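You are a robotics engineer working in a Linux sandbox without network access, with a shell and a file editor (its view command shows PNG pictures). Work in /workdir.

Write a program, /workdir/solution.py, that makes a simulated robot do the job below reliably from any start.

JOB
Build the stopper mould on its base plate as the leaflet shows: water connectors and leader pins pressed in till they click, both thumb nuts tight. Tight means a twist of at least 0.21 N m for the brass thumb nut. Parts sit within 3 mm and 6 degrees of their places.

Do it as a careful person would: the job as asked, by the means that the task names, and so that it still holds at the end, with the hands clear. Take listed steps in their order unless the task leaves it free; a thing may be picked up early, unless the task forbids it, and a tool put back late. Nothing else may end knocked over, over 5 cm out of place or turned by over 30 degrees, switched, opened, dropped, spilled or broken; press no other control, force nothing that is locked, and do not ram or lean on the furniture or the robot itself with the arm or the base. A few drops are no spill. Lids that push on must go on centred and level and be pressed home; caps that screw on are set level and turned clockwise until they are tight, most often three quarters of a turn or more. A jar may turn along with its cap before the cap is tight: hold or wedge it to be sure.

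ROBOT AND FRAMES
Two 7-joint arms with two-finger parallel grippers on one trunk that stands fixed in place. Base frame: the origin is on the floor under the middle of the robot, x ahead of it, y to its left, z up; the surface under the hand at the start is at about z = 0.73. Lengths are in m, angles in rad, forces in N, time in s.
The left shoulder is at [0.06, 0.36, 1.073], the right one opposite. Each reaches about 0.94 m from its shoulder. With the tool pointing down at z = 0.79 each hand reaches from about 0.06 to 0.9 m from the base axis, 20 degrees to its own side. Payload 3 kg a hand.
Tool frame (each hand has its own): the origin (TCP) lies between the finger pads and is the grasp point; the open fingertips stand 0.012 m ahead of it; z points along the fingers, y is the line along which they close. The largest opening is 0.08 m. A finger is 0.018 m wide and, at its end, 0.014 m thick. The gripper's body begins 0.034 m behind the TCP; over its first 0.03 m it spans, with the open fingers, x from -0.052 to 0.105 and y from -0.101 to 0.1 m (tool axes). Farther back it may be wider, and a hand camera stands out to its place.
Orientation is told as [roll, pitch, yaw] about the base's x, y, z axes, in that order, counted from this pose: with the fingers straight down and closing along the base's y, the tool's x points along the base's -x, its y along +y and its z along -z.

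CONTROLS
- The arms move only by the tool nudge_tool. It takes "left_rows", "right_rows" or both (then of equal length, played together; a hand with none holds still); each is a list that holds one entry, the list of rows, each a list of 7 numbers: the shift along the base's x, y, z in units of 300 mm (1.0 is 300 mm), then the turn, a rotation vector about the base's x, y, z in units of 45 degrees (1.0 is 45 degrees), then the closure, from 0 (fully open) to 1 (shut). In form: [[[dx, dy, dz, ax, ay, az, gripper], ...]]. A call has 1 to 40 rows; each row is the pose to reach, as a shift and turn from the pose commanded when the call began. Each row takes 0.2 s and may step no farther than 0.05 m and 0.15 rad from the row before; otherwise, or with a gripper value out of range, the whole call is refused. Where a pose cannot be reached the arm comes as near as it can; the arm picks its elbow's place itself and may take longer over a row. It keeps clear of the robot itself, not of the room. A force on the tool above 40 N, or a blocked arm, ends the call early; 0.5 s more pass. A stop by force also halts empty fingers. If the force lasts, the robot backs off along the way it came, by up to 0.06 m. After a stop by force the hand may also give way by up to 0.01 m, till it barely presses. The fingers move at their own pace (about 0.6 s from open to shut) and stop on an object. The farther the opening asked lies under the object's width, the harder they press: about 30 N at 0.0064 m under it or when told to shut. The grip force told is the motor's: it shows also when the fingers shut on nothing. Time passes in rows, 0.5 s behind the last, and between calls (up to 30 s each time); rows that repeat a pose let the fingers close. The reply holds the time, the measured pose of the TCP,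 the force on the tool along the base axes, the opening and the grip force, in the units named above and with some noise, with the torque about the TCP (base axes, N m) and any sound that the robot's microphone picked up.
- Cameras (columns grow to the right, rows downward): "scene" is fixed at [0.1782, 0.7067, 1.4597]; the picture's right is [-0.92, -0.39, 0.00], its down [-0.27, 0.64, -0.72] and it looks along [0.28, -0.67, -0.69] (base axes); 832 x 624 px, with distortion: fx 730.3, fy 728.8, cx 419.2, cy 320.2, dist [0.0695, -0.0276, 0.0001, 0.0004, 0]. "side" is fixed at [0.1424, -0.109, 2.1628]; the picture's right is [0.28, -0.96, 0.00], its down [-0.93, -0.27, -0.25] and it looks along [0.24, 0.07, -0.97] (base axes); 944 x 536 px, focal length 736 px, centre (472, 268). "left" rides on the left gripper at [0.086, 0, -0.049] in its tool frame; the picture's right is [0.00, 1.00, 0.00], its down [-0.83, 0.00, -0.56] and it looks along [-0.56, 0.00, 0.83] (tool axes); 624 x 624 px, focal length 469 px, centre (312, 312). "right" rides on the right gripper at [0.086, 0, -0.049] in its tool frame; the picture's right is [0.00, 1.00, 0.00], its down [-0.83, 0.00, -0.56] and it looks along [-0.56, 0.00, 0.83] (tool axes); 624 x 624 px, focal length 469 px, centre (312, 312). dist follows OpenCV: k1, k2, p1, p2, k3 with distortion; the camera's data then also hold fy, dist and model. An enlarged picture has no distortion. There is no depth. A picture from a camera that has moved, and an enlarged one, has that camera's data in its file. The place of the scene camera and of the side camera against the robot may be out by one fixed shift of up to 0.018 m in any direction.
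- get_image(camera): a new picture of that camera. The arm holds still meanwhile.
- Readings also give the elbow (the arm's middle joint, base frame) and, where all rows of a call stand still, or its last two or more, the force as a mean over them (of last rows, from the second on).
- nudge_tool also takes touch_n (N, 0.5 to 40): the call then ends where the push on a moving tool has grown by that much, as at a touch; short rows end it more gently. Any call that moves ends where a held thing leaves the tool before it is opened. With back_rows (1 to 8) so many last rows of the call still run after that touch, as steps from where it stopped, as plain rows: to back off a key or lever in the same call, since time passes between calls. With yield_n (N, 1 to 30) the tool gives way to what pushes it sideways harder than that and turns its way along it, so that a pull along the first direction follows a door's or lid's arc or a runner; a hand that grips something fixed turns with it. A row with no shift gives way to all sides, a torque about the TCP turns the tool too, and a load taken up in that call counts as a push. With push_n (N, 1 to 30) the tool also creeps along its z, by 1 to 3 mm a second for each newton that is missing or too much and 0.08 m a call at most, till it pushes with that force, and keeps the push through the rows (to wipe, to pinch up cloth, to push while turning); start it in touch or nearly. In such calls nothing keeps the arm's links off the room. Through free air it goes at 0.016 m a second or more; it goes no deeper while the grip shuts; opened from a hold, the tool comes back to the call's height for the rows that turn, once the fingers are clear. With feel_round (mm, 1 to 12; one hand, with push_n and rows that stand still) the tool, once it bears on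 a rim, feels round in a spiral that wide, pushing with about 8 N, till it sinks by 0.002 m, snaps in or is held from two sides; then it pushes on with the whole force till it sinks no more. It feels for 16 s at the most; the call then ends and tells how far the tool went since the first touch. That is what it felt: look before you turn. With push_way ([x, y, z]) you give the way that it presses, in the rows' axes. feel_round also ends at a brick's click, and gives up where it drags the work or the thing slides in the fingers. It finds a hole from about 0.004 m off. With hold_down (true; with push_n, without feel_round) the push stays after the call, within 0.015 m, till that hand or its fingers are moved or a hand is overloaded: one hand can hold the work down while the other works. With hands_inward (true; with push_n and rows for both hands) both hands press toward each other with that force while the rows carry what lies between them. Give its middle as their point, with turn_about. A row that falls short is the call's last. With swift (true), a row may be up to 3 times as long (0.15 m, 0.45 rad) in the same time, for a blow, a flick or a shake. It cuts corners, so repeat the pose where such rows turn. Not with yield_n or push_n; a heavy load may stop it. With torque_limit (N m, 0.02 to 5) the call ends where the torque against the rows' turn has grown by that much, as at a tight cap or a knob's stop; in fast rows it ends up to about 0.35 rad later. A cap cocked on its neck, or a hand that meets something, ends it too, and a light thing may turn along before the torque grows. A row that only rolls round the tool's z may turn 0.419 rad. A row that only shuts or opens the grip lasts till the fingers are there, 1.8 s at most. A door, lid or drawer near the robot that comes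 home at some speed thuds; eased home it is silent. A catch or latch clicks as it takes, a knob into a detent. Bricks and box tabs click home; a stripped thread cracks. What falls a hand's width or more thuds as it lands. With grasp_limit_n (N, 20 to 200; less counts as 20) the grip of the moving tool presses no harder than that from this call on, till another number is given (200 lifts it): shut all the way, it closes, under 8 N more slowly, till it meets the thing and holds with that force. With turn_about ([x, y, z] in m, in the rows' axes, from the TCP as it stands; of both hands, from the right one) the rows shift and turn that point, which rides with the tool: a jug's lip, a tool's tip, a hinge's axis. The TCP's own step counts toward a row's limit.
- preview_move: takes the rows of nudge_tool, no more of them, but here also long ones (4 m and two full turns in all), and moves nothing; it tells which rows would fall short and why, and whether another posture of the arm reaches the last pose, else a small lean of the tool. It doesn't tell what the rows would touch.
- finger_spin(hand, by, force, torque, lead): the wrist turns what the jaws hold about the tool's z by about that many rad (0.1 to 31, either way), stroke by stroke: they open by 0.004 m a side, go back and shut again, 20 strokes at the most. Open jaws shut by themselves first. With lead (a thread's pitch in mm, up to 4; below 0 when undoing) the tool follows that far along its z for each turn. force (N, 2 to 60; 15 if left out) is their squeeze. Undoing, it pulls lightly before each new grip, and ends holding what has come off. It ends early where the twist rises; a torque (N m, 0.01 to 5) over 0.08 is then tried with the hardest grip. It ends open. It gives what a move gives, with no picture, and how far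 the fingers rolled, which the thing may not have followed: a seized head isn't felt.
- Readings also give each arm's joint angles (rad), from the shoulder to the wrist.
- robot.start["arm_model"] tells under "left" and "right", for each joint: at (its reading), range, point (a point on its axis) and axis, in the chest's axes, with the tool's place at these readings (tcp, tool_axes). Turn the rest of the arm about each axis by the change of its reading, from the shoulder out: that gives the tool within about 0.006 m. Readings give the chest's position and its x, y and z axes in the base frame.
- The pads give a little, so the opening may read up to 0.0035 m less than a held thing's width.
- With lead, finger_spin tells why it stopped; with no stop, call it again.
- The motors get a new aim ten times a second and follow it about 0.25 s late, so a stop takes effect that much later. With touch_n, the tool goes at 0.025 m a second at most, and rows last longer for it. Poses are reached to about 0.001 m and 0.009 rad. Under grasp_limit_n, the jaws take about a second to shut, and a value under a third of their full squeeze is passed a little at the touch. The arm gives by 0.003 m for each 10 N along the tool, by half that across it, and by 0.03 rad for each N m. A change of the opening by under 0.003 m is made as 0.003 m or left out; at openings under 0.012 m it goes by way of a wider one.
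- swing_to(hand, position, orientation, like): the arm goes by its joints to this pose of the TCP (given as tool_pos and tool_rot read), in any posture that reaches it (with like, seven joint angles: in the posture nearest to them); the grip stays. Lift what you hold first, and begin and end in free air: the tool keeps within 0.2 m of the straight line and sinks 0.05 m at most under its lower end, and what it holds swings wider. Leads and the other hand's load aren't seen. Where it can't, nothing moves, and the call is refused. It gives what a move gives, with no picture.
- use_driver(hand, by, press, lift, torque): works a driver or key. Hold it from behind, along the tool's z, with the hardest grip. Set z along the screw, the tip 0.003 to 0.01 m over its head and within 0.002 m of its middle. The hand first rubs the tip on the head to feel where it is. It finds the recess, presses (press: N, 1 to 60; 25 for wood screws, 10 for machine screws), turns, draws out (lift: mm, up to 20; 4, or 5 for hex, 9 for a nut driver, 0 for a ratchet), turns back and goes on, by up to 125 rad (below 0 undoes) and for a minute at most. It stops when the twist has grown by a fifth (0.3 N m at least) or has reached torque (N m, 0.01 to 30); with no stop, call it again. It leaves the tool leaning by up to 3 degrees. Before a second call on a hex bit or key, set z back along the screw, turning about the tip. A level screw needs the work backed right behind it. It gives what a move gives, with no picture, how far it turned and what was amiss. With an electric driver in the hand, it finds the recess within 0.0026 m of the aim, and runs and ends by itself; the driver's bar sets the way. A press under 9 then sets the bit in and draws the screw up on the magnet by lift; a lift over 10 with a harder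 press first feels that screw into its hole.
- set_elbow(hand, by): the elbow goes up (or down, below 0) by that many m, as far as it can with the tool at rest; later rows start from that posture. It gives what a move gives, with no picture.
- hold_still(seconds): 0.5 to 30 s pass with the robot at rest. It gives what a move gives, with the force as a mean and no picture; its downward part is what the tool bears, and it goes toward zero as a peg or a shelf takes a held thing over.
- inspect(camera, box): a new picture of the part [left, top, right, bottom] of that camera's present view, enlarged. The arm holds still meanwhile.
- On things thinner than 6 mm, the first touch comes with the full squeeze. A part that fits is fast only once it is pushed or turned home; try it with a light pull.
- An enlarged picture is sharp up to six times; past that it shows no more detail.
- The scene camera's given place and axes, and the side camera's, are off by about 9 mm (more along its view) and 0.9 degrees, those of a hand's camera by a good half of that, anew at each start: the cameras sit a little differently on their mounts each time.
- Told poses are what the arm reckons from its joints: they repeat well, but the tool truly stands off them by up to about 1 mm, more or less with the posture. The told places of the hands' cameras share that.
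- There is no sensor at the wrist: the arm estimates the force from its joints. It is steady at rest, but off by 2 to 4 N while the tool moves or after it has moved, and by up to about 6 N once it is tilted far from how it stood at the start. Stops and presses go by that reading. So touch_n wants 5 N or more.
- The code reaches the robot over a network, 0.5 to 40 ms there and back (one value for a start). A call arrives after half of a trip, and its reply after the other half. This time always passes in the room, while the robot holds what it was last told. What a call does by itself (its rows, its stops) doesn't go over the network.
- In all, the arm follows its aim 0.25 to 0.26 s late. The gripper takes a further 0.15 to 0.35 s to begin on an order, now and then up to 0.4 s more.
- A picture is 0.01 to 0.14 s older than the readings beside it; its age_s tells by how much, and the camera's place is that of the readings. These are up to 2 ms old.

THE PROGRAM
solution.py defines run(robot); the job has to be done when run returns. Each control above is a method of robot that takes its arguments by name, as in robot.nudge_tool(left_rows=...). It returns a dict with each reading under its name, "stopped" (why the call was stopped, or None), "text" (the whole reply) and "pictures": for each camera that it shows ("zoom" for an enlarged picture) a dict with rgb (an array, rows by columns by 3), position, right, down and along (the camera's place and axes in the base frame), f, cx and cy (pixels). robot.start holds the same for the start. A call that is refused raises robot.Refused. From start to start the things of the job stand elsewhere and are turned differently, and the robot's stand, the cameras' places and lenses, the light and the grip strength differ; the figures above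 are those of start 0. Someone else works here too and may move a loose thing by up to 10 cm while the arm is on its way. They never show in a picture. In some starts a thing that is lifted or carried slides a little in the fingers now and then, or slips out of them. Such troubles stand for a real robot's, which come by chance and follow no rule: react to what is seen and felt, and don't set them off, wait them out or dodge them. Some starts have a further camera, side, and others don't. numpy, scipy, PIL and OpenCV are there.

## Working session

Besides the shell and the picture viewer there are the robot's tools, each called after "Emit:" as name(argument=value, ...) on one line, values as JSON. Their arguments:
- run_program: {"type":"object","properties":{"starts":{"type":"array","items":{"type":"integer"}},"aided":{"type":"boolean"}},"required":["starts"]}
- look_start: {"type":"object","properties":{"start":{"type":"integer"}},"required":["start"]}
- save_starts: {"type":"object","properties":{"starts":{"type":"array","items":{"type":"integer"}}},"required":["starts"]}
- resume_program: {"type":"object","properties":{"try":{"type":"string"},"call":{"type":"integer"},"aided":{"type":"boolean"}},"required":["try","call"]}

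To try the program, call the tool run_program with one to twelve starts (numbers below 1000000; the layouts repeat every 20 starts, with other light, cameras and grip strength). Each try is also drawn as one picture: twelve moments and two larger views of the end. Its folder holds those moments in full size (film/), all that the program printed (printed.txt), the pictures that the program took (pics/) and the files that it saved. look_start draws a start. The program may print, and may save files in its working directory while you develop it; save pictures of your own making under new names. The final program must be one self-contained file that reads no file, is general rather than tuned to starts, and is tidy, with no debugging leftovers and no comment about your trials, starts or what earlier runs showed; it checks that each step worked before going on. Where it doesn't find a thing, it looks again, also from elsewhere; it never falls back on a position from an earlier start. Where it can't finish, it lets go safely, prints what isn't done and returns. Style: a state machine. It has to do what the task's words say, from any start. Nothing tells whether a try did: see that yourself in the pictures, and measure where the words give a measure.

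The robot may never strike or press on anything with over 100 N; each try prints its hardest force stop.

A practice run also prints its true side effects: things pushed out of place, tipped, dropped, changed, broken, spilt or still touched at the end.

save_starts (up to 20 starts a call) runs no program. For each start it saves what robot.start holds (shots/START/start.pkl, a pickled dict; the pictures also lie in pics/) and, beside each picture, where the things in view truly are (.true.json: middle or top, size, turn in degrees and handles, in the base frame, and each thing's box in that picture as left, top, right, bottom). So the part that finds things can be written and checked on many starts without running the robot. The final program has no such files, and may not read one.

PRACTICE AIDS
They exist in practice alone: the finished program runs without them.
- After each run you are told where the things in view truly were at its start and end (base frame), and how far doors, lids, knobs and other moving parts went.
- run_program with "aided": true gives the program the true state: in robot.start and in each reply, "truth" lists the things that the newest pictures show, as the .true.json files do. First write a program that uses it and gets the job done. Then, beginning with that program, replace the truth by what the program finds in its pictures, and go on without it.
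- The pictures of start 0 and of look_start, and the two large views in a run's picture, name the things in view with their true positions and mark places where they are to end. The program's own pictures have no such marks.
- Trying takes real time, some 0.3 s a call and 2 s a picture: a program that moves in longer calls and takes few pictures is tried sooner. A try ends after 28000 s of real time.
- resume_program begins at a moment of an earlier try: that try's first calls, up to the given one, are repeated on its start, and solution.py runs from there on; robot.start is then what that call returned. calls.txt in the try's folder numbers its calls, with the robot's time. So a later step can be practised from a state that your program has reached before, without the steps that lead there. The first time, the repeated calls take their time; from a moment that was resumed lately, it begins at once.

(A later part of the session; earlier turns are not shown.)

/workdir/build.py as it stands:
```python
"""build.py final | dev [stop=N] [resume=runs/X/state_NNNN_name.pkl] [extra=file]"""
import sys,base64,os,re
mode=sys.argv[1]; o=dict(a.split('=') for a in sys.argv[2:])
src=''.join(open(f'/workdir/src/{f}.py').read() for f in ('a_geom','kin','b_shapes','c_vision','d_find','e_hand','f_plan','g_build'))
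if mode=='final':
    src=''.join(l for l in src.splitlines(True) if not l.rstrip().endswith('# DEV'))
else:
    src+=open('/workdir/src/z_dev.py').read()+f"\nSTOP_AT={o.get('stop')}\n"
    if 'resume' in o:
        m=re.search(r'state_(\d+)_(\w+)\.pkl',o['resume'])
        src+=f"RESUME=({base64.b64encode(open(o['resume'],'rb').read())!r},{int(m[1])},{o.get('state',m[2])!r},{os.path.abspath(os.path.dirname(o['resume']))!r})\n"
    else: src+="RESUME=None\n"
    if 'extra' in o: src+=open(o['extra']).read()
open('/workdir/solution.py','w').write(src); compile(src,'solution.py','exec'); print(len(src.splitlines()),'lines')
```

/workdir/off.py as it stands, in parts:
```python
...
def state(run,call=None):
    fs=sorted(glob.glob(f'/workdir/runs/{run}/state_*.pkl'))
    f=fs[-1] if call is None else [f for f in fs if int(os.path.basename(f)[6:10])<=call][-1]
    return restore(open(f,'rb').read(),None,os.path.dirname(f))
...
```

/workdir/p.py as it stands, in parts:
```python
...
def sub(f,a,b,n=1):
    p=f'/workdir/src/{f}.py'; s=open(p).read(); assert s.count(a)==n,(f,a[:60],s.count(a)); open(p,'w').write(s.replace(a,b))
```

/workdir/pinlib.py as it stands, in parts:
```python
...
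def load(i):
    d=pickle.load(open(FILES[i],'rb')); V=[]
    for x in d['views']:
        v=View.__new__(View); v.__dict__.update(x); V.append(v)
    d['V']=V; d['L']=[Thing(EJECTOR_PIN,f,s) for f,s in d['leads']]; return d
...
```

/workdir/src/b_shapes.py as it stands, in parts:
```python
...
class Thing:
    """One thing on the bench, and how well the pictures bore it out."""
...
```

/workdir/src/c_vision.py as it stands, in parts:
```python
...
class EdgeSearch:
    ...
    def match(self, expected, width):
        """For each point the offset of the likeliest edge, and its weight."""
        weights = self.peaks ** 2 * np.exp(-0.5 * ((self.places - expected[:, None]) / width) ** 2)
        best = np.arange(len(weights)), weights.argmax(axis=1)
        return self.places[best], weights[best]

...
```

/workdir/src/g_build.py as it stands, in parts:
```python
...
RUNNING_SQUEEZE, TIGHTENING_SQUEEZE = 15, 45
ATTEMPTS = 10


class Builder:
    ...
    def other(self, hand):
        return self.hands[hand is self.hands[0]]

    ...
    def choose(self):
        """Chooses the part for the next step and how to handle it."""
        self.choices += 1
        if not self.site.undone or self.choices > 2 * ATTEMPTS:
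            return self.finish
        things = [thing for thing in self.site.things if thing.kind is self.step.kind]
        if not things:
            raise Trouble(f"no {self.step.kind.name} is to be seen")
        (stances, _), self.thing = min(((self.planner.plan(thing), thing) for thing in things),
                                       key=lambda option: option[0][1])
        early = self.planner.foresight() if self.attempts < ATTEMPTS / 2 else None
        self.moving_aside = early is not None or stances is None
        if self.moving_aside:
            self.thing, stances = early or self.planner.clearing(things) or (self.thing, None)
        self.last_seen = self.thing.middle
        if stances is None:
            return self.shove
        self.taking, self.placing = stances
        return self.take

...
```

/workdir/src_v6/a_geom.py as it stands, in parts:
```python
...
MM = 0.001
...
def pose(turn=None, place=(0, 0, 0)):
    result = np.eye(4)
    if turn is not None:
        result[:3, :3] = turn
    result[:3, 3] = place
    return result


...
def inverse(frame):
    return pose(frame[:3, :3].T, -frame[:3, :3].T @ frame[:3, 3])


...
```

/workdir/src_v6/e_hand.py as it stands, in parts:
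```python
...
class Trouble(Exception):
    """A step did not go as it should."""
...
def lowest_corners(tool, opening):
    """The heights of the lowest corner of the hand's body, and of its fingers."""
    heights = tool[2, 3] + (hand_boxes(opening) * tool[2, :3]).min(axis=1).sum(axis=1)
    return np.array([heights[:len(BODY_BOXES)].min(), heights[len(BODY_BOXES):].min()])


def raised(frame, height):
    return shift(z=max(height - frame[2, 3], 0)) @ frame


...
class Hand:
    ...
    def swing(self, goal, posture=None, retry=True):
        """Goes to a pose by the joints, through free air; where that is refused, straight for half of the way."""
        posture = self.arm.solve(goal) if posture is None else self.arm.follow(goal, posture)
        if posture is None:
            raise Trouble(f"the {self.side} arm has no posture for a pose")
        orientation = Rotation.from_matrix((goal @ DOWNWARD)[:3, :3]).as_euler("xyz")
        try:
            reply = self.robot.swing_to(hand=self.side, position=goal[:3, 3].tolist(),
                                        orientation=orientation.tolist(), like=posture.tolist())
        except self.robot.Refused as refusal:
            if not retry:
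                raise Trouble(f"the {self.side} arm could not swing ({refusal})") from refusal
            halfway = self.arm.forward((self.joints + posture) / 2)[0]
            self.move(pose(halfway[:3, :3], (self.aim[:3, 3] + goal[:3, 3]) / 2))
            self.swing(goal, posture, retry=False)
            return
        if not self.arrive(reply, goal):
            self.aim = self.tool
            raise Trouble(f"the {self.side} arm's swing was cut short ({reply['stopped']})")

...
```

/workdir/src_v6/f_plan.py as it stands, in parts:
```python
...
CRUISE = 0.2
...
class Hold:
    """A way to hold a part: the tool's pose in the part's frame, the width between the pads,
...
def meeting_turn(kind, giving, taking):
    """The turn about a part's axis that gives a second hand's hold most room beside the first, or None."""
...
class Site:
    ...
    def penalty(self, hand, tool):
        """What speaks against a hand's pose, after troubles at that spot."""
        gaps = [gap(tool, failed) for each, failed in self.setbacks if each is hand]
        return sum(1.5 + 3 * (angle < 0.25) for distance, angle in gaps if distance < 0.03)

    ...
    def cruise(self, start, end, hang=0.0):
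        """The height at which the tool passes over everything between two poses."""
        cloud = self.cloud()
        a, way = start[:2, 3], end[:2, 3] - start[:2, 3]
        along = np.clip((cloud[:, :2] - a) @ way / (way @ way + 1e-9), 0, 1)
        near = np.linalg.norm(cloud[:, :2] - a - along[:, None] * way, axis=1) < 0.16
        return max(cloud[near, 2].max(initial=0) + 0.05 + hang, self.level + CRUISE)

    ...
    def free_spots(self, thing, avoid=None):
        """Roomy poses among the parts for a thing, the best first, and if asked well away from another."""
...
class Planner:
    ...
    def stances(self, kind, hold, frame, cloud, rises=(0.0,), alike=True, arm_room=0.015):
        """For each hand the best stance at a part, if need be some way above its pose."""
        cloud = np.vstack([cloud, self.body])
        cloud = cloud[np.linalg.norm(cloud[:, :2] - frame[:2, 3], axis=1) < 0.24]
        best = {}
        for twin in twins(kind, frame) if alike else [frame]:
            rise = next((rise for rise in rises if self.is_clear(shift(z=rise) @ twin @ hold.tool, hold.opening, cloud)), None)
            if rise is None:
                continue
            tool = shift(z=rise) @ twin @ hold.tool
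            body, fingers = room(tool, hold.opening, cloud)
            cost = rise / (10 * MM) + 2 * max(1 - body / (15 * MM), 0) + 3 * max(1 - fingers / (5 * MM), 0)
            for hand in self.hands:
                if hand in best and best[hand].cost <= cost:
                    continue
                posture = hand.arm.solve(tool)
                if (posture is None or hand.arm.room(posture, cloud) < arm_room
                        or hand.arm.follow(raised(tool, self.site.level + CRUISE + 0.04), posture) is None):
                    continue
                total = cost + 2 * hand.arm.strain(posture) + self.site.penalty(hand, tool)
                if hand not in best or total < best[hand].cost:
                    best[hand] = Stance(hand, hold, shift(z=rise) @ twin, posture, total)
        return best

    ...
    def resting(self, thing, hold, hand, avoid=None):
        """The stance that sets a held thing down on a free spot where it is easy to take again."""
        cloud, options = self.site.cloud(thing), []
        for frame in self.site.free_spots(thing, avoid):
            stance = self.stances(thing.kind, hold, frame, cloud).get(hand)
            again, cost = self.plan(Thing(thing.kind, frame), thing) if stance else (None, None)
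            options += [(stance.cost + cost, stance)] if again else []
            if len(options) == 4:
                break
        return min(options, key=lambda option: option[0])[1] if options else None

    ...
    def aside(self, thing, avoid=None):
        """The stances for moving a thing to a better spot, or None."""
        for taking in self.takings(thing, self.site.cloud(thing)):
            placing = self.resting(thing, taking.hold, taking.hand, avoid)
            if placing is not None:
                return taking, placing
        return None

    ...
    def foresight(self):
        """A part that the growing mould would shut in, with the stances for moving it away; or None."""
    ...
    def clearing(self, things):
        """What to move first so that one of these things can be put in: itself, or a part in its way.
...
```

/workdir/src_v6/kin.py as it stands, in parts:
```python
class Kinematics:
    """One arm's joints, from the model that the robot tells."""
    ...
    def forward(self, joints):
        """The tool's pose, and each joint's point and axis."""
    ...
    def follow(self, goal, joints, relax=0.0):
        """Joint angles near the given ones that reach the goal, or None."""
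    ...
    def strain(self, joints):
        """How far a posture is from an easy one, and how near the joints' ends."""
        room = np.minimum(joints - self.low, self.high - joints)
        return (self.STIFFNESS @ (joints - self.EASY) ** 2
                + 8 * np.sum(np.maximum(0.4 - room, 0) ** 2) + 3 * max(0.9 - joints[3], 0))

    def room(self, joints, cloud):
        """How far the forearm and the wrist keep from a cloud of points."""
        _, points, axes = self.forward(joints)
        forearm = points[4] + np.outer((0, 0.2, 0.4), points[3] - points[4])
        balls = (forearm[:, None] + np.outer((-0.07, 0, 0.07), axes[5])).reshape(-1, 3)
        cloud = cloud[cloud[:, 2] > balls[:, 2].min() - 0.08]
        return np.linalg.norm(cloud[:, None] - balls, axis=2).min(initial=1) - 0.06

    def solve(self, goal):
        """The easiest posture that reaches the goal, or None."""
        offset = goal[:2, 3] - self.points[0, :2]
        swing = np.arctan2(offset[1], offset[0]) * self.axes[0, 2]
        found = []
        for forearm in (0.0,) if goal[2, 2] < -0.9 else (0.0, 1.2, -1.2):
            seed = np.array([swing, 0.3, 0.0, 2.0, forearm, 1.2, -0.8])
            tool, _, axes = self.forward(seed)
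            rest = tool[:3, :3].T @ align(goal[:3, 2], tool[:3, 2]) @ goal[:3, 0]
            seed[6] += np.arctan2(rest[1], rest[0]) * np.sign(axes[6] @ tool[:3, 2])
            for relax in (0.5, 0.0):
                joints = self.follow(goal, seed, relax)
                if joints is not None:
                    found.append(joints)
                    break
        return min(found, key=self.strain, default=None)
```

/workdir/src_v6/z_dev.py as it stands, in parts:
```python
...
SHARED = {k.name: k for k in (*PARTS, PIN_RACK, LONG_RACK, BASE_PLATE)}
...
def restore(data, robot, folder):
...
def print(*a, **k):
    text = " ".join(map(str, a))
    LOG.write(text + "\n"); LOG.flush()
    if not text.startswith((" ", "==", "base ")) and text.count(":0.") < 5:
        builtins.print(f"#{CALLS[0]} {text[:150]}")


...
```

```bash
cd /workdir && cat > t.py <<'EOF'
exec(open('off.py').read())
import re
rows=[]
def skel(h,q):
    tool,p,a=h.arm.forward(q)
    chain=np.array([p[1],p[2],p[3],p[4],p[6],tool[:3,3]-0.06*tool[:3,2]])
    return np.vstack([np.linspace(a,b,8) for a,b in zip(chain,chain[1:])])
class Ld(pickle.Unpickler):
    def persistent_load(self,key):
        return None if key.startswith('view:') or key=='robot' else globals()[key[6:]] if key.startswith('class:') else SHARED[key]
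for run in sorted(glob.glob('runs/0[23]*_start*')):
    r=os.path.basename(run)
    if not os.path.exists(run+'/log.txt') or int(r[:3])<27: continue
    L=open(run+'/log.txt').read().split('\n')
    takes={}
    for l in L:
        m=re.match(r'== #(\d+) take',l)
        if m: last=int(m[1]); takes[last]=''
        if l.startswith('take: ') and ('could not swing' in l or 'out of reach' in l or 'cut short' in l): takes[last]=l[6:50]
    for c,res in takes.items():
        try: b=Ld(open(f'{run}/state_{c:04d}_take.pkl','rb')).load()
        except Exception as e: continue
        s=b.taking; h=s.hand; o=b.other(h)
        if s.tool[1,3]*h.sign>-0.1: continue
        goal=raised(s.tool,b.site.cruise(h.aim,s.tool)); q=h.arm.follow(goal,s.posture)
        if q is None: continue
        qo=o.arm.solve(o.home)
        d=np.linalg.norm(skel(h,q)[:,None]-skel(o,qo),axis=2)
        rows.append((d.min(),r,c,b.thing.kind.name,h.side,goal[:3,3],np.unravel_index(d.argmin(),d.shape),res))
rows.sort(key=lambda r:r[0])
print(len(rows))
for r in rows[:60]: print(f'{r[0]:.3f}',*r[1:6],[int(x) for x in r[6]],r[7])
EOF
python3 t.py
```

```text
273
0.215 029_start50 362 riser block right [0.24 0.29 0.93] [31, 0] the right arm could not swing (it found no w
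0.215 034_start70 327 riser block right [0.24 0.29 0.93] [31, 0] the right arm could not swing (it found no w
0.223 029_start41 604 copper core left [ 0.23 -0.34  0.93] [39, 0] 
0.224 033_start1 691 copper core left [ 0.23 -0.34  0.93] [39, 0] 
0.225 027_start21 574 copper core left [ 0.23 -0.34  0.93] [39, 0] 
0.226 034_start61 237 red connector left [ 0.29 -0.36  0.93] [29, 0] the left arm could not swing (it found no wa
0.226 034_start61 250 red connector left [ 0.29 -0.36  0.93] [29, 0] the left arm could not swing (it found no wa
0.226 034_start61 263 red connector left [ 0.29 -0.36  0.93] [29, 0] the left arm could not swing (it found no wa
0.226 034_start61 276 red connector left [ 0.29 -0.36  0.93] [29, 0] the left arm could not swing (it found no wa
0.226 034_start61 289 red connector left [ 0.29 -0.36  0.93] [29, 0] the left arm could not swing (it found no wa
0.226 034_start61 302 red connector left [ 0.29 -0.36  0.93] [29, 0] the left arm could not swing (it found no wa
0.226 034_start61 315 red connector left [ 0.29 -0.36  0.93] [29, 0] the left arm could not swing (it found no wa
0.226 034_start61 328 red connector left [ 0.29 -0.36  0.93] [29, 0] the left arm could not swing (it found no wa
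0.226 034_start61 341 red connector left [ 0.29 -0.36  0.93] [29, 0] the left arm could not swing (it found no wa
0.229 034_start70 342 riser block right [0.25 0.31 0.93] [36, 0] 
0.230 034_start61 191 red connector left [ 0.27 -0.28  0.93] [30, 0] the left arm could not swing (it found no wa
0.232 029_start41 206 red connector left [ 0.27 -0.28  0.93] [30, 0] the left arm could not swing (it found no wa
0.232 033_start1 205 red connector left [ 0.27 -0.28  0.93] [30, 0] the left arm could not swing (it found no wa
0.233 029_start50 403 riser block right [0.24 0.29 0.93] [39, 0] 
0.234 027_start21 146 red connector left [ 0.28 -0.28  0.93] [30, 0] the left arm could not swing (it found no wa
0.236 032_start55 514 leader pin left [ 0.25 -0.22  0.93] [31, 0] 
0.238 028_start35 511 leader pin left [ 0.25 -0.21  0.93] [31, 0] 
0.244 033_start1 258 black ejector plate right [0.26 0.21 0.93] [30, 0] 
0.244 027_start21 231 black ejector plate right [0.26 0.21 0.93] [30, 0] 
0.245 029_start41 259 black ejector plate right [0.26 0.21 0.93] [30, 0] 
0.246 027_start36 285 black ejector plate right [0.24 0.17 0.93] [31, 0] 
0.247 032_start56 201 black ejector plate right [0.25 0.17 0.93] [31, 0] 
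0.247 029_start50 683 thumb nut left [ 0.35 -0.39  0.93] [25, 0] 
0.249 034_start70 622 thumb nut left [ 0.35 -0.39  0.93] [25, 0] 
0.249 029_start50 186 black ejector plate right [0.26 0.19 0.93] [30, 0] 
0.250 034_start70 184 black ejector plate right [0.26 0.19 0.93] [30, 0] 
0.255 028_start32 320 riser block right [0.33 0.37 0.93] [26, 0] 
0.256 032_start52 327 riser block right [0.33 0.37 0.93] [26, 0] 
0.256 028_start24 266 return spring left [ 0.29 -0.26  0.93] [30, 0] 
0.257 034_start64 266 return spring left [ 0.29 -0.26  0.93] [30, 0] 
0.257 033_start4 304 return spring left [ 0.29 -0.25  0.93] [30, 0] 
0.257 029_start44 314 return spring left [ 0.29 -0.26  0.93] [30, 0] 
0.258 034_start61 207 red connector left [ 0.27 -0.28  0.93] [35, 0] 
0.259 033_start1 221 red connector left [ 0.27 -0.28  0.93] [36, 0] 
0.259 029_start41 222 red connector left [ 0.27 -0.28  0.93] [35, 0] 
0.261 027_start21 161 red connector left [ 0.28 -0.28  0.93] [36, 0] 
0.262 028_start37 108 blue connector left [ 0.32 -0.3   0.93] [29, 0] 
0.262 033_start17 108 blue connector left [ 0.32 -0.3   0.93] [29, 0] 
0.263 032_start57 108 blue connector left [ 0.32 -0.3   0.93] [29, 0] 
0.265 032_start57 325 riser block right [0.32 0.3  0.93] [28, 0] 
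0.265 033_start17 374 riser block right [0.32 0.31 0.93] [28, 0] 
0.270 032_start55 206 red connector left [ 0.32 -0.28  0.93] [29, 0] 
0.270 033_start15 147 red connector left [ 0.33 -0.43  0.93] [31, 39] 
0.270 027_start28 280 black ejector plate right [0.31 0.23 0.93] [29, 0] 
0.271 029_start48 230 black ejector plate right [0.31 0.23 0.93] [29, 0] 
0.271 034_start68 258 black ejector plate right [0.31 0.23 0.93] [28, 0] 
0.273 027_start28 307 black ejector plate right [0.31 0.23 0.93] [29, 0] 
0.273 028_start24 181 black ejector plate right [0.31 0.23 0.93] [29, 0] 
0.274 029_start44 210 black ejector plate right [0.31 0.23 0.93] [29, 0] 
0.274 034_start64 181 black ejector plate right [0.31 0.23 0.93] [29, 0] 
0.275 034_start70 310 riser block right [0.35 0.37 0.93] [26, 0] 
0.275 033_start4 218 black ejector plate right [0.31 0.23 0.93] [29, 0] 
0.275 029_start50 345 riser block right [0.35 0.37 0.93] [26, 0] 
0.276 028_start37 145 red connector left [ 0.36 -0.38  0.93] [26, 0] 
0.276 033_start17 147 red connector left [ 0.36 -0.38  0.93] [26, 0] 
```

```bash
cd /workdir && grep -H "^    pin " runs/034*/log.txt; cat lg.sh flow.sh; bash lg.sh 034_start68 275 345 170; echo ------; bash lg.sh 034_start60 290 330 170
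```

```text
runs/034_start60/log.txt:    pin 0 [0.88, 0.89, 0.84]
runs/034_start60/log.txt:    pin 26 [0.85, 0.91, 0.82]
runs/034_start68/log.txt:    pin 0 [0.92, 0.91, 0.86]
runs/034_start68/log.txt:    pin 26 [0.87, 0.87, 0.91]
runs/034_start68/log.txt:    pin -26 [0.92, 0.93, 0.86]
#!/bin/bash
# lg.sh run from to
awk -F'#' -v a=$2 -v b=$3 '{split($2,x," "); n=x[1]+0; if (n>0) cur=n; if (cur>=a && cur<=b) print}' /workdir/runs/$1/log.txt | grep -v "^base\|^  - \|press \[" | sed 's/nudge_tool //; s/{.touch_n.: /{/' | cut -c1-${4:-150}
#!/bin/bash
# compact flow of a run's log
awk -F'#' -v a=${2:-0} -v b=${3:-99999} '{split($2,x," "); n=x[1]+0; if (n>0) cur=n; if (cur>=a && cur<=b) print}' /workdir/runs/$1/log.txt | grep "^==\|^  - \|exam:\|^[a-z_]*: " | python3 -c "
import sys,re
for l in sys.stdin:
    l=l.rstrip()
    if m:=re.match(r'== (#\d+) take (\d+) (.*) (\w)\w+>(\w)\w+ aside=(\w)',l): print('\n'+m[1],m[2],''.join(w[0] for w in m[3].split()),m[4]+m[5]+('A' if m[6]=='T' else ''),end='')
    elif m:=re.search(r'exam: (.*) lead (\S+) score (\S+)',l): print(' x('+''.join(w[0] for w in m[1].split()),m[2][1:],m[3][1:]+')',end='')
    elif l.startswith('  - '):
        if l.split()[2] not in ('examine','carry_over','let_go','check','recover','insert','press','hand_over'): print('',l.split()[2],end='')
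    elif not re.match(r'\w+:0',l): print(' ['+l[:70]+']',end='')
print()" | grep -v "^#[0-9]* [0-9]* [a-z]* [lr][lr]\( screw\)\?$"
    #275 check: score 0.92 shift [ 0.35 -0.24  0.16] tilt 0.1 base [-0.29 -0.48 -0.34]
== #275 take 3 ejector pin right>right aside=False
    #279 take: score 0.88 edges 0.88 moved [-0.22  0.16  0.  ] turn 0.0
    #281 t=503 right {8} z=0.8163 F=[1.1, -1.0, -0.8] w=0.0157 g=0.1  
    #282 t=504 right {} z=0.8162 F=[1.0, -1.2, -0.6] w=0.0074 g=23.6  
    #283 t=506 right {20} z=0.8461 F=[2.7, -1.1, -1.4] w=0.0074 g=22.4  
    #286 t=512 right {8} z=0.9506 F=[0.9, -0.6, -1.0] w=0.0 g=17.8 the held thing left the tool; the commanded pose is now the measured one {'heard': 'thud'}
carry_over: the right hand does not hold the ejector pin as it should
    #289 t=515 right {} z=0.9704 F=[0.7, -1.7, -1.0] w=0.008 g=0.0  
    #291 check: score 0.25 shift [-0.09 -0.01  0.  ] tilt 1.1 base [-0.03 -0.27 -0.18]
    #294 check: score 0.03 shift [-0.04 -0.03 -0.44] tilt 0.3 base [0.37 0.   0.52]
    #296 check: score 0.04 shift [-0.07  0.   -0.43] tilt 0.2 base [-0.06 -0.66  0.19]
check: the ejector pin is not at its place
    #313 exam: ejector pin lead 1.00 score 0.29 at [ 586.33 -127.65  774.22] rise 0.88 moved [ -4.23 -10.74  -3.92]
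    #319 exam: ejector pin lead 0.47 score 0.82 at [394.93 -27.53 750.73] rise -0.04 moved [-0.37 -0.33  0.  ]
rb:0.89 rb:0.84 bcp:0.84 rrp:0.83 lr:0.82 pr:0.79 scp:0.78 ep:0.79 ep:0.79 tn:0.96 tn:0.96 cc:0.92 rs:0.97 cc:0.91 cc:0.93 lp:0.81 lp:0.76 rs:0.95 ep:0.82
== #319 take 3 ejector pin right>right aside=False
    #321 t=578 right {10} z=0.8859 F=[-0.3, -1.4, 1.2] w=0.0365 g=0.0  
    #322 take: score 0.89 edges 0.89 moved [-0.32 -0.37  0.  ] turn 0.0
    #324 t=583 right {8} z=0.816 F=[-0.2, -1.2, 0.7] w=0.0166 g=0.0  
    #325 t=584 right {} z=0.8161 F=[-0.2, -1.0, 1.0] w=0.0074 g=23.1  
    #326 t=586 right {20} z=0.8458 F=[0.6, -1.6, -2.3] w=0.0074 g=22.7  
    #329 t=597 right {8} z=0.8553 F=[0.2, -0.7, 0.1] w=0.0074 g=23.0  
    #330 held: near 0.69 far 0.70 [0.79 0.18] shift [-0.02 -0.41  0.42] turn 0.1
    #331 t=600 right {10} z=0.856 F=[0.0, -0.8, -0.7] w=0.0074 g=22.8  
    #332 t=602 right {10} z=0.8348 F=[-0.4, -0.5, 2.9] w=0.0074 g=22.6  
    short -0.0
    #333 t=603 right {} z=0.8338 F=[0.5, -0.4, 0.9] w=0.0163 g=0.1  
    #335 check: score 0.87 shift [-0.01 -0.02 -0.26] tilt 0.2 base [ 0.   -0.25 -0.17]
== #335 take 4 ejector pin right>right aside=False
    #339 take: score 0.88 edges 0.88 moved [-0.33 -0.22  0.  ] turn 0.0
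    #341 t=614 right {8} z=0.816 F=[-0.8, -1.7, 1.4] w=0.0163 g=0.1  
    #342 t=616 right {} z=0.8161 F=[-0.8, -1.6, 1.6] w=0.0074 g=23.2  
    #343 t=618 right {20} z=0.8465 F=[1.0, -1.2, -1.5] w=0.0074 g=23.1  
------
    #290 t=494 right {10} z=0.8341 F=[-0.6, 1.5, 2.2] w=0.0074 g=29.1  
    short -0.0
    #291 t=496 right {} z=0.8329 F=[0.3, 1.4, 0.3] w=0.0164 g=0.1  
    #293 check: score 0.85 shift [ 0.11 -0.04  0.03] tilt 0.1 base [ 0.11 -0.46  0.12]
== #293 take 5 ejector pin right>right aside=False
    #297 take: score 0.88 edges 0.88 moved [-0.02  0.35  0.  ] turn 0.0
    #299 t=508 right {8} z=0.8155 F=[1.4, 0.9, 0.4] w=0.0164 g=0.1  
    #300 t=509 right {} z=0.8156 F=[1.4, 1.0, 0.5] w=0.0074 g=30.3  
    #301 t=511 right {20} z=0.846 F=[-1.5, 0.7, -0.4] w=0.0003 g=0.1  
take: the right hand does not hold the ejector pin as it should
    #302 t=511 right {} z=0.846 F=[-1.6, 0.7, -0.3] w=0.0 g=22.5 the held thing left the tool; the commanded pose is now the measured one 
    #303 t=513 right {} z=0.8459 F=[-1.6, 0.7, -0.4] w=0.0081 g=0.0  
    pin 0 [0.88, 0.89, 0.84]
    pin 26 [0.85, 0.91, 0.82]
rb:0.95 rb:0.92 bcp:0.88 lr:0.86 rrp:0.83 pr:0.83 scp:0.81 rs:0.96 tn:0.96 tn:0.95 cc:0.92 rs:0.96 cc:0.92 cc:0.92 lp:0.81 lp:0.76 ep:0.83
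== #321 take 5 ejector pin right>right aside=False
    #323 t=548 right {10} z=0.886 F=[0.3, 1.3, 0.9] w=0.0363 g=0.1  
    #324 take: score 0.91 edges 0.91 moved [ 0.35 -0.13  0.  ] turn 0.0
    #326 t=552 right {8} z=0.8157 F=[0.0, 1.6, 1.9] w=0.0161 g=0.1  
    #327 t=553 right {} z=0.8158 F=[0.1, 1.7, 1.9] w=0.0071 g=30.1  
    #328 t=555 right {20} z=0.8452 F=[1.1, 1.2, -0.6] w=0.0071 g=29.8  
```

```bash
cd /workdir && bash lg.sh 034_start66 630 700 170; echo; bash lg.sh 034_start60 105 150 170
```

```text
    #630 check: score 0.86 shift [ 0.06  0.02 -0.15] tilt 0.3 base [ 0.16 -0.32 -0.83]
== #630 take 17 blue clamp plate left>left aside=False
    #635 take: score 0.77 edges 0.77 moved [1.71 0.42 0.  ] turn 0.0
    #637 t=1154 left {8} z=0.743 F=[0.6, 1.0, -0.2] w=0.0637 g=0.1  
    #638 t=1156 left {} z=0.743 F=[1.1, 1.0, 0.1] w=0.0558 g=26.1  
    #639 t=1158 left {20} z=0.7709 F=[0.1, 1.0, -1.9] w=0.0185 g=0.0 the held thing left the tool; the commanded pose is now the measured one 
take: the left hand was held up (stopped in row 7 (left hand): the held thing left the tool; the commanded pose is now the measured one)
    #655 exam: blue clamp plate lead 1.00 score 0.96 at [777.24 354.18 733.49] rise 1.00 moved [-0.83  1.38  0.  ]
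lr:0.76 pr:0.76 tn:0.96 tn:0.95 bcp:0.96
== #655 take 17 blue clamp plate left>left aside=False
    #657 t=1188 left {10} z=0.8156 F=[-0.3, 2.8, -0.7] w=0.0637 g=0.1  
    #658 take: score 0.90 edges 0.89 moved [0.4  0.15 0.  ] turn 0.0
    #660 t=1192 left {8} z=0.754 F=[0.6, 2.1, 0.3] w=0.0637 g=0.0 TOUCH 
take: the left hand was held up (stopped in row 13 (left hand): the force on the tool changed by as much as was asked; the commanded pose now lies on the row's line, as f
    #676 exam: blue clamp plate lead 1.00 score 0.00 at [777.12 352.77 733.49] rise 1.00 moved [-0.52 -1.56  0.  ]
    #682 exam: blue clamp plate lead 0.87 score 0.94 at [868.81 368.82 733.49] rise 1.00 moved [ 0.7  -0.22  0.  ]
lr:0.76 pr:0.76 tn:0.96 tn:0.95 bcp:0.94
== #682 take 17 blue clamp plate left>left aside=False
    #685 t=1231 left {10} z=0.815 F=[0.7, -0.7, -1.3] w=0.0637 g=0.0  
    #686 take: score 0.91 edges 0.91 moved [0.76 0.55 0.  ] turn 0.1
    #688 t=1235 left {8} z=0.7446 F=[0.8, -0.3, -0.8] w=0.0637 g=0.0  
    #689 t=1237 left {} z=0.7448 F=[1.3, -0.3, -0.7] w=0.0558 g=25.8  
    #690 t=1238 left {20} z=0.775 F=[0.7, -0.1, -4.8] w=0.0558 g=25.9  
    #693 t=1251 left {8} z=0.877 F=[0.3, 0.6, -3.2] w=0.0558 g=26.5  
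    #694 held: near 0.92 far 0.92 [0.99 0.16] shift [ 0.29  0.87 -0.17] turn 0.2
    #695 t=1253 left {10} z=0.8761 F=[0.2, 0.8, -3.0] w=0.0558 g=25.6  
    #696 t=1257 left {10} z=0.8288 F=[-0.3, 0.3, 0.8] w=0.0558 g=26.0  
    short 0.1
    #697 t=1258 left {} z=0.8275 F=[0.6, 0.5, 0.0] w=0.0648 g=0.1  
    #699 check: score 0.97 shift [ 0.02 -0.15 -0.77] tilt 0.3 base [-0.34  0.38  0.64]
== #699 take 18 thumb nut right>right aside=False

    #107 exam: leader pin lead 0.64 score 0.76 at [677.87  72.37 736.8 ] rise 0.00 moved [-0.19  0.14  0.  ]
rb:0.95 rb:0.92 bcp:0.88 lr:0.86 rrp:0.83 bep:0.83 pr:0.83 scp:0.81 ep:0.82 ep:0.80 ep:0.77 rs:0.96 tn:0.96 tn:0.95 cc:0.92 rs:0.96 cc:0.92 cc:0.92 lp:0.81 rc:0.88 bc:0.8
== #107 take 0 blue connector right>right aside=True
    #111 take: score 0.85 edges 0.85 moved [ 0.02 -0.37  0.  ] turn 0.1
    #113 t=171 right {8} z=0.7436 F=[0.3, 0.8, 0.8] w=0.049 g=0.2  
    #114 t=172 right {} z=0.7436 F=[-0.1, 0.4, 0.7] w=0.0403 g=29.8  
    #115 t=174 right {20} z=0.7662 F=[-0.2, -1.0, 0.2] w=0.0301 g=0.1 the held thing left the tool; the commanded pose is now the measured one 
take: the right hand was held up (stopped in row 6 (right hand): the held thing left the tool; the commanded pose is now the measured one)
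    #132 exam: blue connector lead 1.00 score 0.85 at [420.16  45.81 737.6 ] rise 0.00 moved [-7.03 -0.42  0.  ]
rb:0.95 rb:0.92 bcp:0.88 lr:0.86 rrp:0.83 bep:0.83 pr:0.83 scp:0.81 ep:0.82 ep:0.80 ep:0.77 rs:0.96 tn:0.96 tn:0.95 cc:0.92 rs:0.96 cc:0.92 cc:0.92 lp:0.81 rc:0.88 lp:0.7
== #132 take 0 blue connector left>right aside=False
    #134 t=210 left {10} z=0.8158 F=[-0.4, -0.7, 0.9] w=0.045 g=0.1  
    #135 take: score 0.90 edges 0.90 moved [1.43 0.05 0.  ] turn 0.6
    #137 t=215 left {8} z=0.7464 F=[-0.3, 0.4, 0.6] w=0.0251 g=0.1  
    #138 t=216 left {} z=0.7463 F=[-0.2, 0.4, 0.7] w=0.0164 g=29.9  
    #139 t=218 left {20} z=0.7764 F=[0.3, -0.5, -0.3] w=0.0164 g=30.1  
hand_over: the left arm could not swing (it found no way there; nothing moved)
set_aside: there is no room to set the blue connector down
```

```bash
cd /workdir && cp -r src src_v7 && cat p.py && cat > t.py <<'EOF'
exec(open('off.py').read())
b=state('034_start60',145)
hand=b.carrier; thing=Thing(b.thing.kind,b.rest); hold=Hold(inverse(b.held),hand.width)
print(hand.side,hand.tool,hand.joints,b.rest, b.site.level)
cloud=b.site.cloud(thing)
for f in b.site.free_spots(thing)[:12]:
    t=f@hold.tool
    print(f[:3,3],lowest_corners(t,hold.opening)-b.site.level,room(t,hold.opening,cloud),hand.arm.solve(t) is not None,{h.side:round(s.cost,1) for h,s in b.planner.stances(thing.kind,hold,f,cloud).items()})
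b=state('034_start60',139)
giver, taker, hold = b.carrier, b.placing.hand, b.placing.hold
turn = meeting_turn(b.thing.kind, b.taking.hold, hold)
meeting = b.planner.meeting(giver, inverse(b.held), taker, turn @ hold.tool)
print(giver.joints,giver.tool[:3,3],giver.arm.solve(meeting@inverse(b.held)),(meeting@inverse(b.held))[:3,3])
EOF
python3 t.py
```

```text
import re
def sub(f,a,b,n=1):
    p=f'/workdir/src/{f}.py'; s=open(p).read(); assert s.count(a)==n,(f,a[:60],s.count(a)); open(p,'w').write(s.replace(a,b))
left [[-0.85  0.53  0.06  0.5 ]
 [ 0.45  0.77 -0.45  0.12]
 [-0.28 -0.36 -0.89  0.97]
 [ 0.    0.    0.    1.  ]] [ 2.37  0.16 -1.95  2.48  0.96  0.69 -0.86] [[ 0.    0.03  1.    0.4 ]
 [-0.    1.   -0.03  0.05]
 [-1.   -0.    0.    0.74]
 [ 0.    0.    0.    1.  ]] 0.7288000608364281
[ 0.43 -0.01  0.74] [0. 0.] (np.float32(0.020136131), np.float32(0.0180736)) True {}
[0.43 0.04 0.74] [0. 0.] (np.float32(0.0), np.float32(0.016285708)) True {}
[0.39 0.03 0.74] [0. 0.] (np.float32(0.0074520763), np.float32(0.020876918)) True {}
[0.44 0.03 0.74] [0. 0.] (np.float32(0.0), np.float32(0.012209837)) True {}
[0.4  0.   0.74] [0. 0.] (np.float32(0.037653573), np.float32(0.051239286)) True {}
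[ 0.43 -0.    0.74] [0. 0.] (np.float32(0.0), np.float32(0.017988339)) True {}
[0.43 0.03 0.74] [0. 0.] (np.float32(0.0), np.float32(0.013580083)) True {}
[0.4  0.03 0.74] [0. 0.] (np.float32(0.0), np.float32(0.014465086)) True {}
[ 0.52 -0.35  0.74] [0. 0.] (np.float32(0.0), np.float32(0.04317853)) False {}
[ 0.53 -0.35  0.74] [0. 0.] (np.float32(0.00882367), np.float32(0.023093574)) False {}
[ 0.52 -0.31  0.74] [0. 0.] (np.float32(0.0070011145), np.float32(0.027504144)) True {}
[ 0.51 -0.32  0.74] [0. 0.] (np.float32(0.0049958993), np.float32(0.021916853)) True {}Traceback (most recent call last):
  File "/workdir/t.py", line 12, in <module>
    meeting = b.planner.meeting(giver, inverse(b.held), taker, turn @ hold.tool)
  File "f_plan", line 424, in meeting
AttributeError: 'NoneType' object has no attribute 'sign'
```

```bash
cd /workdir && cat > t.py <<'EOF'
exec(open('p.py').read())
sub('kin','''    def solve(self, goal):''','''    def crowds(self, joints):
        """Whether the wrist comes too near the other arm's shoulder."""
        return np.linalg.norm(self.forward(joints)[1][4:] - self.points[1] * [1, -1, 1], axis=1).min() < 0.245

    def solve(self, goal):''')
sub('f_plan','''                if (posture is None or hand.arm.room(posture, cloud) < arm_room
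                        or hand.arm.follow(raised(tool, self.site.level + CRUISE + 0.04), posture) is None):
                    continue
''','''                if posture is None or hand.arm.room(posture, cloud) < arm_room:
                    continue
                high = hand.arm.follow(raised(tool, self.site.level + CRUISE + 0.04), posture)
                if high is None or hand.arm.crowds(high):
                    continue
''')
sub('f_plan','''            stance = self.stances(thing.kind, hold, frame, cloud).get(hand)
''','''            stance = self.stances(thing.kind, hold, frame, cloud, (0.0, 2 * MM)).get(hand)
''')
sub('g_build','''        early = self.planner.foresight() if self.attempts < ATTEMPTS / 2 else None
        self.moving_aside = early is not None or stances is None
        if self.moving_aside:
            self.thing, stances = early or self.planner.clearing(things) or (self.thing, None)
''','''        move = self.planner.foresight() if self.attempts < ATTEMPTS / 2 else None
        if move is None and (stances is None or self.site.penalty(stances[0].hand, stances[0].tool) > WEARY):
            move = self.planner.clearing(things)
        self.moving_aside = move is not None
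        self.thing, stances = move or (self.thing, stances)
''')
sub('g_build','''ATTEMPTS = 10
''','''ATTEMPTS = 10
WEARY = 5
''')
sub('g_build','''        """Chooses the part for the next step and how to handle it."""''','''        """Chooses the part for the next step and how to handle it. Where it is hard to take, it is first moved aside."""''')
EOF
python3 t.py && cat > t.py <<'EOF'
exec(open('off.py').read())
def show(run,c):
    b=restore(open(f'runs/{run}/state_{c:04d}_choose.pkl','rb').read(),None,f'runs/{run}')
    t=time.time(); nx=b.choose()
    print(run,c,nx.__name__,b.thing.kind.name,'aside',b.moving_aside,b.taking.hand.side,b.taking.tool[:3,3],b.taking.tool[:3,2],round(b.taking.cost,1),'>',b.placing.hand.side,b.placing.tool[:3,3],round(time.time()-t,1))
for c in (191,207,237,250,263,276): show('034_start61',c)
show('034_start70',327)
b=state('034_start60',145)
hand=b.carrier; thing=Thing(b.thing.kind,b.rest); hold=Hold(inverse(b.held),hand.width)
print(b.planner.resting(thing,hold,hand))
Kinematics.crowds=lambda s,j:False
for c in (237,250,263,276): show('034_start61',c)
EOF
python3 t.py
```

```text
034_start61 191 take red connector aside False left [ 0.27 -0.28  0.75] [-0.25 -0.06 -0.97] 1.2 > right [0.35 0.03 0.78] 0.3
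034_start61 207 take red connector aside False left [ 0.27 -0.28  0.75] [-0.25 -0.06 -0.97] 2.7 > right [0.35 0.03 0.78] 0.6
034_start61 237 take red connector aside True left [ 0.29 -0.35  0.75] [-0.18 -0.47 -0.87] 2.1 > left [0.52 0.07 0.75] 13.8
034_start61 250 take red connector aside True right [ 0.29 -0.35  0.75] [-0.25 -0.66 -0.71] 1.1 > right [ 0.35 -0.26  0.75] 17.8
034_start61 263 take red connector aside True right [ 0.29 -0.35  0.75] [-0.25 -0.66 -0.71] 1.1 > right [ 0.35 -0.26  0.75] 18.3
034_start61 276 take red connector aside True right [ 0.29 -0.35  0.75] [-0.25 -0.66 -0.71] 1.1 > right [ 0.35 -0.26  0.75] 17.2
034_start70 327 shove riser block aside False right [0.35 0.37 0.78] [ 0.  0. -1.] 1.0 > right [0.41 0.08 0.82] 3.7
Stance(hand=<__main__.Hand object at 0x7f9d48b17110>, hold=Hold(tool=array([[ 0.5 , -0.  ,  0.87, -0.01],
       [-0.  ,  1.  ,  0.  ,  0.  ],
       [-0.87, -0.  ,  0.5 ,  0.  ],
       [ 0.  ,  0.  ,  0.  ,  1.  ]]), width=0.0164, cost=0.0, slack=0.004), frame=array([[ 0.  , -1.  ,  0.03,  0.43],
       [ 0.  ,  0.03,  1.  , -0.01],
       [-1.  , -0.  ,  0.  ,  0.74],
       [ 0.  ,  0.  ,  0.  ,  1.  ]]), posture=array([ 0.79,  0.68,  0.08,  1.96, -0.48,  0.97, -3.51]), cost=np.float64(2.328377354543237))
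034_start61 237 take red connector aside False left [ 0.29 -0.36  0.75] [ 0.04 -0.26 -0.97] 2.0 > right [0.35 0.03 0.78] 0.6
034_start61 250 take red connector aside False left [ 0.29 -0.36  0.75] [ 0.04 -0.26 -0.97] 6.5 > right [0.35 0.03 0.78] 1.1
034_start61 263 take red connector aside True left [ 0.29 -0.35  0.75] [ 0.06 -0.37 -0.93] 4.7 > left [0.52 0.07 0.75] 12.3
034_start61 276 take red connector aside True right [ 0.29 -0.35  0.75] [-0.25 -0.66 -0.71] 1.1 > right [ 0.35 -0.26  0.75] 14.5
```

```bash
cd /workdir && cat > t2.py <<'EOF'
exec(open('p.py').read())
sub('f_plan','''                if high is None or hand.arm.crowds(high):
                    continue
                total = cost + 2 * hand.arm.strain(posture) + self.site.penalty(hand, tool)
''','''                if high is None:
                    continue
                total = cost + 2 * hand.arm.strain(posture) + 3 * hand.arm.crowds(high) + self.site.penalty(hand, tool)
''')
sub('e_hand','''        """Goes to a pose by the joints, through free air; where that is refused, straight for half of the way."""''',
'''        """Goes to a pose by the joints, through free air; where that is refused, straight: at first for half of the way."""''')
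sub('e_hand','''        except self.robot.Refused as refusal:
            if not retry:
                raise Trouble(f"the {self.side} arm could not swing ({refusal})") from refusal
            halfway = self.arm.forward((self.joints + posture) / 2)[0]
            self.move(pose(halfway[:3, :3], (self.aim[:3, 3] + goal[:3, 3]) / 2))
            self.swing(goal, posture, retry=False)
            return
''','''        except self.robot.Refused:
            halfway = self.arm.forward((self.joints + posture) / 2)[0]
            print(f"    swing refused {self.side} {retry} to {goal[:3, 3]} {posture} from {self.joints}")  # DEV
            self.move(pose(halfway[:3, :3], (self.aim[:3, 3] + goal[:3, 3]) / 2) if retry else goal)
            if retry:
                self.swing(goal, posture, retry=False)
            return
''')
EOF
python3 t2.py && python3 t.py 2>&1 | grep "^034" | head -7; python3 build.py dev stop=2 resume=runs/034_start61/state_0237_take.pkl; sed -n 228,236p runs/034_start61/calls.txt
```

```text
034_start61 191 take red connector aside False left [ 0.27 -0.28  0.75] [-0.25 -0.06 -0.97] 1.2 > right [0.35 0.03 0.78] 0.4
034_start61 207 take red connector aside False left [ 0.27 -0.28  0.75] [-0.25 -0.06 -0.97] 2.7 > right [0.35 0.03 0.78] 0.6
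034_start61 237 take red connector aside False left [ 0.29 -0.36  0.75] [ 0.04 -0.26 -0.97] 5.0 > right [0.35 0.03 0.78] 1.1
034_start61 250 take red connector aside False left [ 0.29 -0.36  0.75] [ 0.04 -0.26 -0.97] 9.5 > right [0.35 0.03 0.78] 1.2
034_start61 263 take red connector aside True right [ 0.29 -0.35  0.75] [-0.25 -0.66 -0.71] 1.1 > right [ 0.35 -0.26  0.75] 17.0
034_start61 276 take red connector aside True right [ 0.29 -0.35  0.75] [-0.25 -0.66 -0.71] 1.1 > right [ 0.35 -0.26  0.75] 17.0
034_start70 327 take riser block aside False right [0.24 0.29 0.78] [-0.1   0.24 -0.97] 3.8 > right [ 0.41 -0.09  0.81] 3.8
2676 lines
228 340.8 s swing_to
229 340.8 s inspect
230 343.4 s swing_to
231 343.4 s inspect
232 346.8 s swing_to
233 351.5 s nudge_tool
234 352.4 s nudge_tool
235 354.3 s nudge_tool
236 356.6 s swing_to
```

Emit:
resume_program(try="034_start61", call=231)

```text
start 61: the program ran to its end; ended at 415 s after 41 calls; force stops 0; side effects: none; picture: runs/035_start61/film.png
truly, at the start (base frame, m): black ejector plate middle [0.255, 0.207, 0.737], turned 71.0 degrees; red retainer plate middle [0.354, 0.262, 0.735], turned -91.0 degrees; silver core plate middle [0.46, 0.313, 0.739], turned -106.0 degrees; blue clamp plate middle [0.58, 0.425, 0.735], turned 86.0 degrees; ejector pin middle [0.54, -0.117, 0.779], turned -90.0 degrees; copper core middle [0.231, -0.339, 0.747], turned 76.0 degrees; ejector pin middle [0.54, -0.162, 0.779], turned -90.0 degrees; copper core middle [0.304, -0.227, 0.747], turned -152.0 degrees; ejector pin middle [0.54, -0.207, 0.779], turned -90.0 degrees; copper core middle [0.346, -0.145, 0.747], turned 137.0 degrees; yellow return spring middle [0.559, 0.166, 0.742], turned -134.0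 degrees; green riser block middle [0.423, 0.503, 0.755], turned -124.0 degrees; yellow return spring middle [0.59, -0.115, 0.742], turned 113.0 degrees; green riser block middle [0.309, 0.467, 0.755], turned 119.0 degrees; black leader pin middle [0.388, -0.232, 0.738], turned 117.0 degrees; brass thumb nut middle [0.252, -0.144, 0.744], turned 103.0 degrees
truly, at the end (base frame, m): black ejector plate middle [0.255, 0.207, 0.737], turned 71.0 degrees; red retainer plate middle [0.354, 0.262, 0.735], turned -91.0 degrees; silver core plate middle [0.46, 0.313, 0.739], turned -106.0 degrees; blue clamp plate middle [0.58, 0.425, 0.735], turned 86.0 degrees; ejector pin middle [0.54, -0.117, 0.779], turned -90.0 degrees; copper core middle [0.231, -0.339, 0.747], turned 76.0 degrees; ejector pin middle [0.54, -0.162, 0.779], turned -90.0 degrees; copper core middle [0.304, -0.227, 0.747], turned -152.0 degrees; ejector pin middle [0.54, -0.207, 0.779], turned -90.0 degrees; copper core middle [0.346, -0.145, 0.747], turned 137.0 degrees; yellow return spring middle [0.559, 0.166, 0.742], turned -134.0 degrees; green riser block middle [0.423, 0.503, 0.755], turned -124.0 degrees; yellow return spring middle [0.59, -0.115, 0.742], turned 113.0 degrees; green riser block middle [0.309, 0.467, 0.755], turned 119.0 degrees; black leader pin middle [0.388, -0.232, 0.738], turned 117.0 degrees; brass thumb nut middle [0.252, -0.144, 0.744], turned 103.0 degrees
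```

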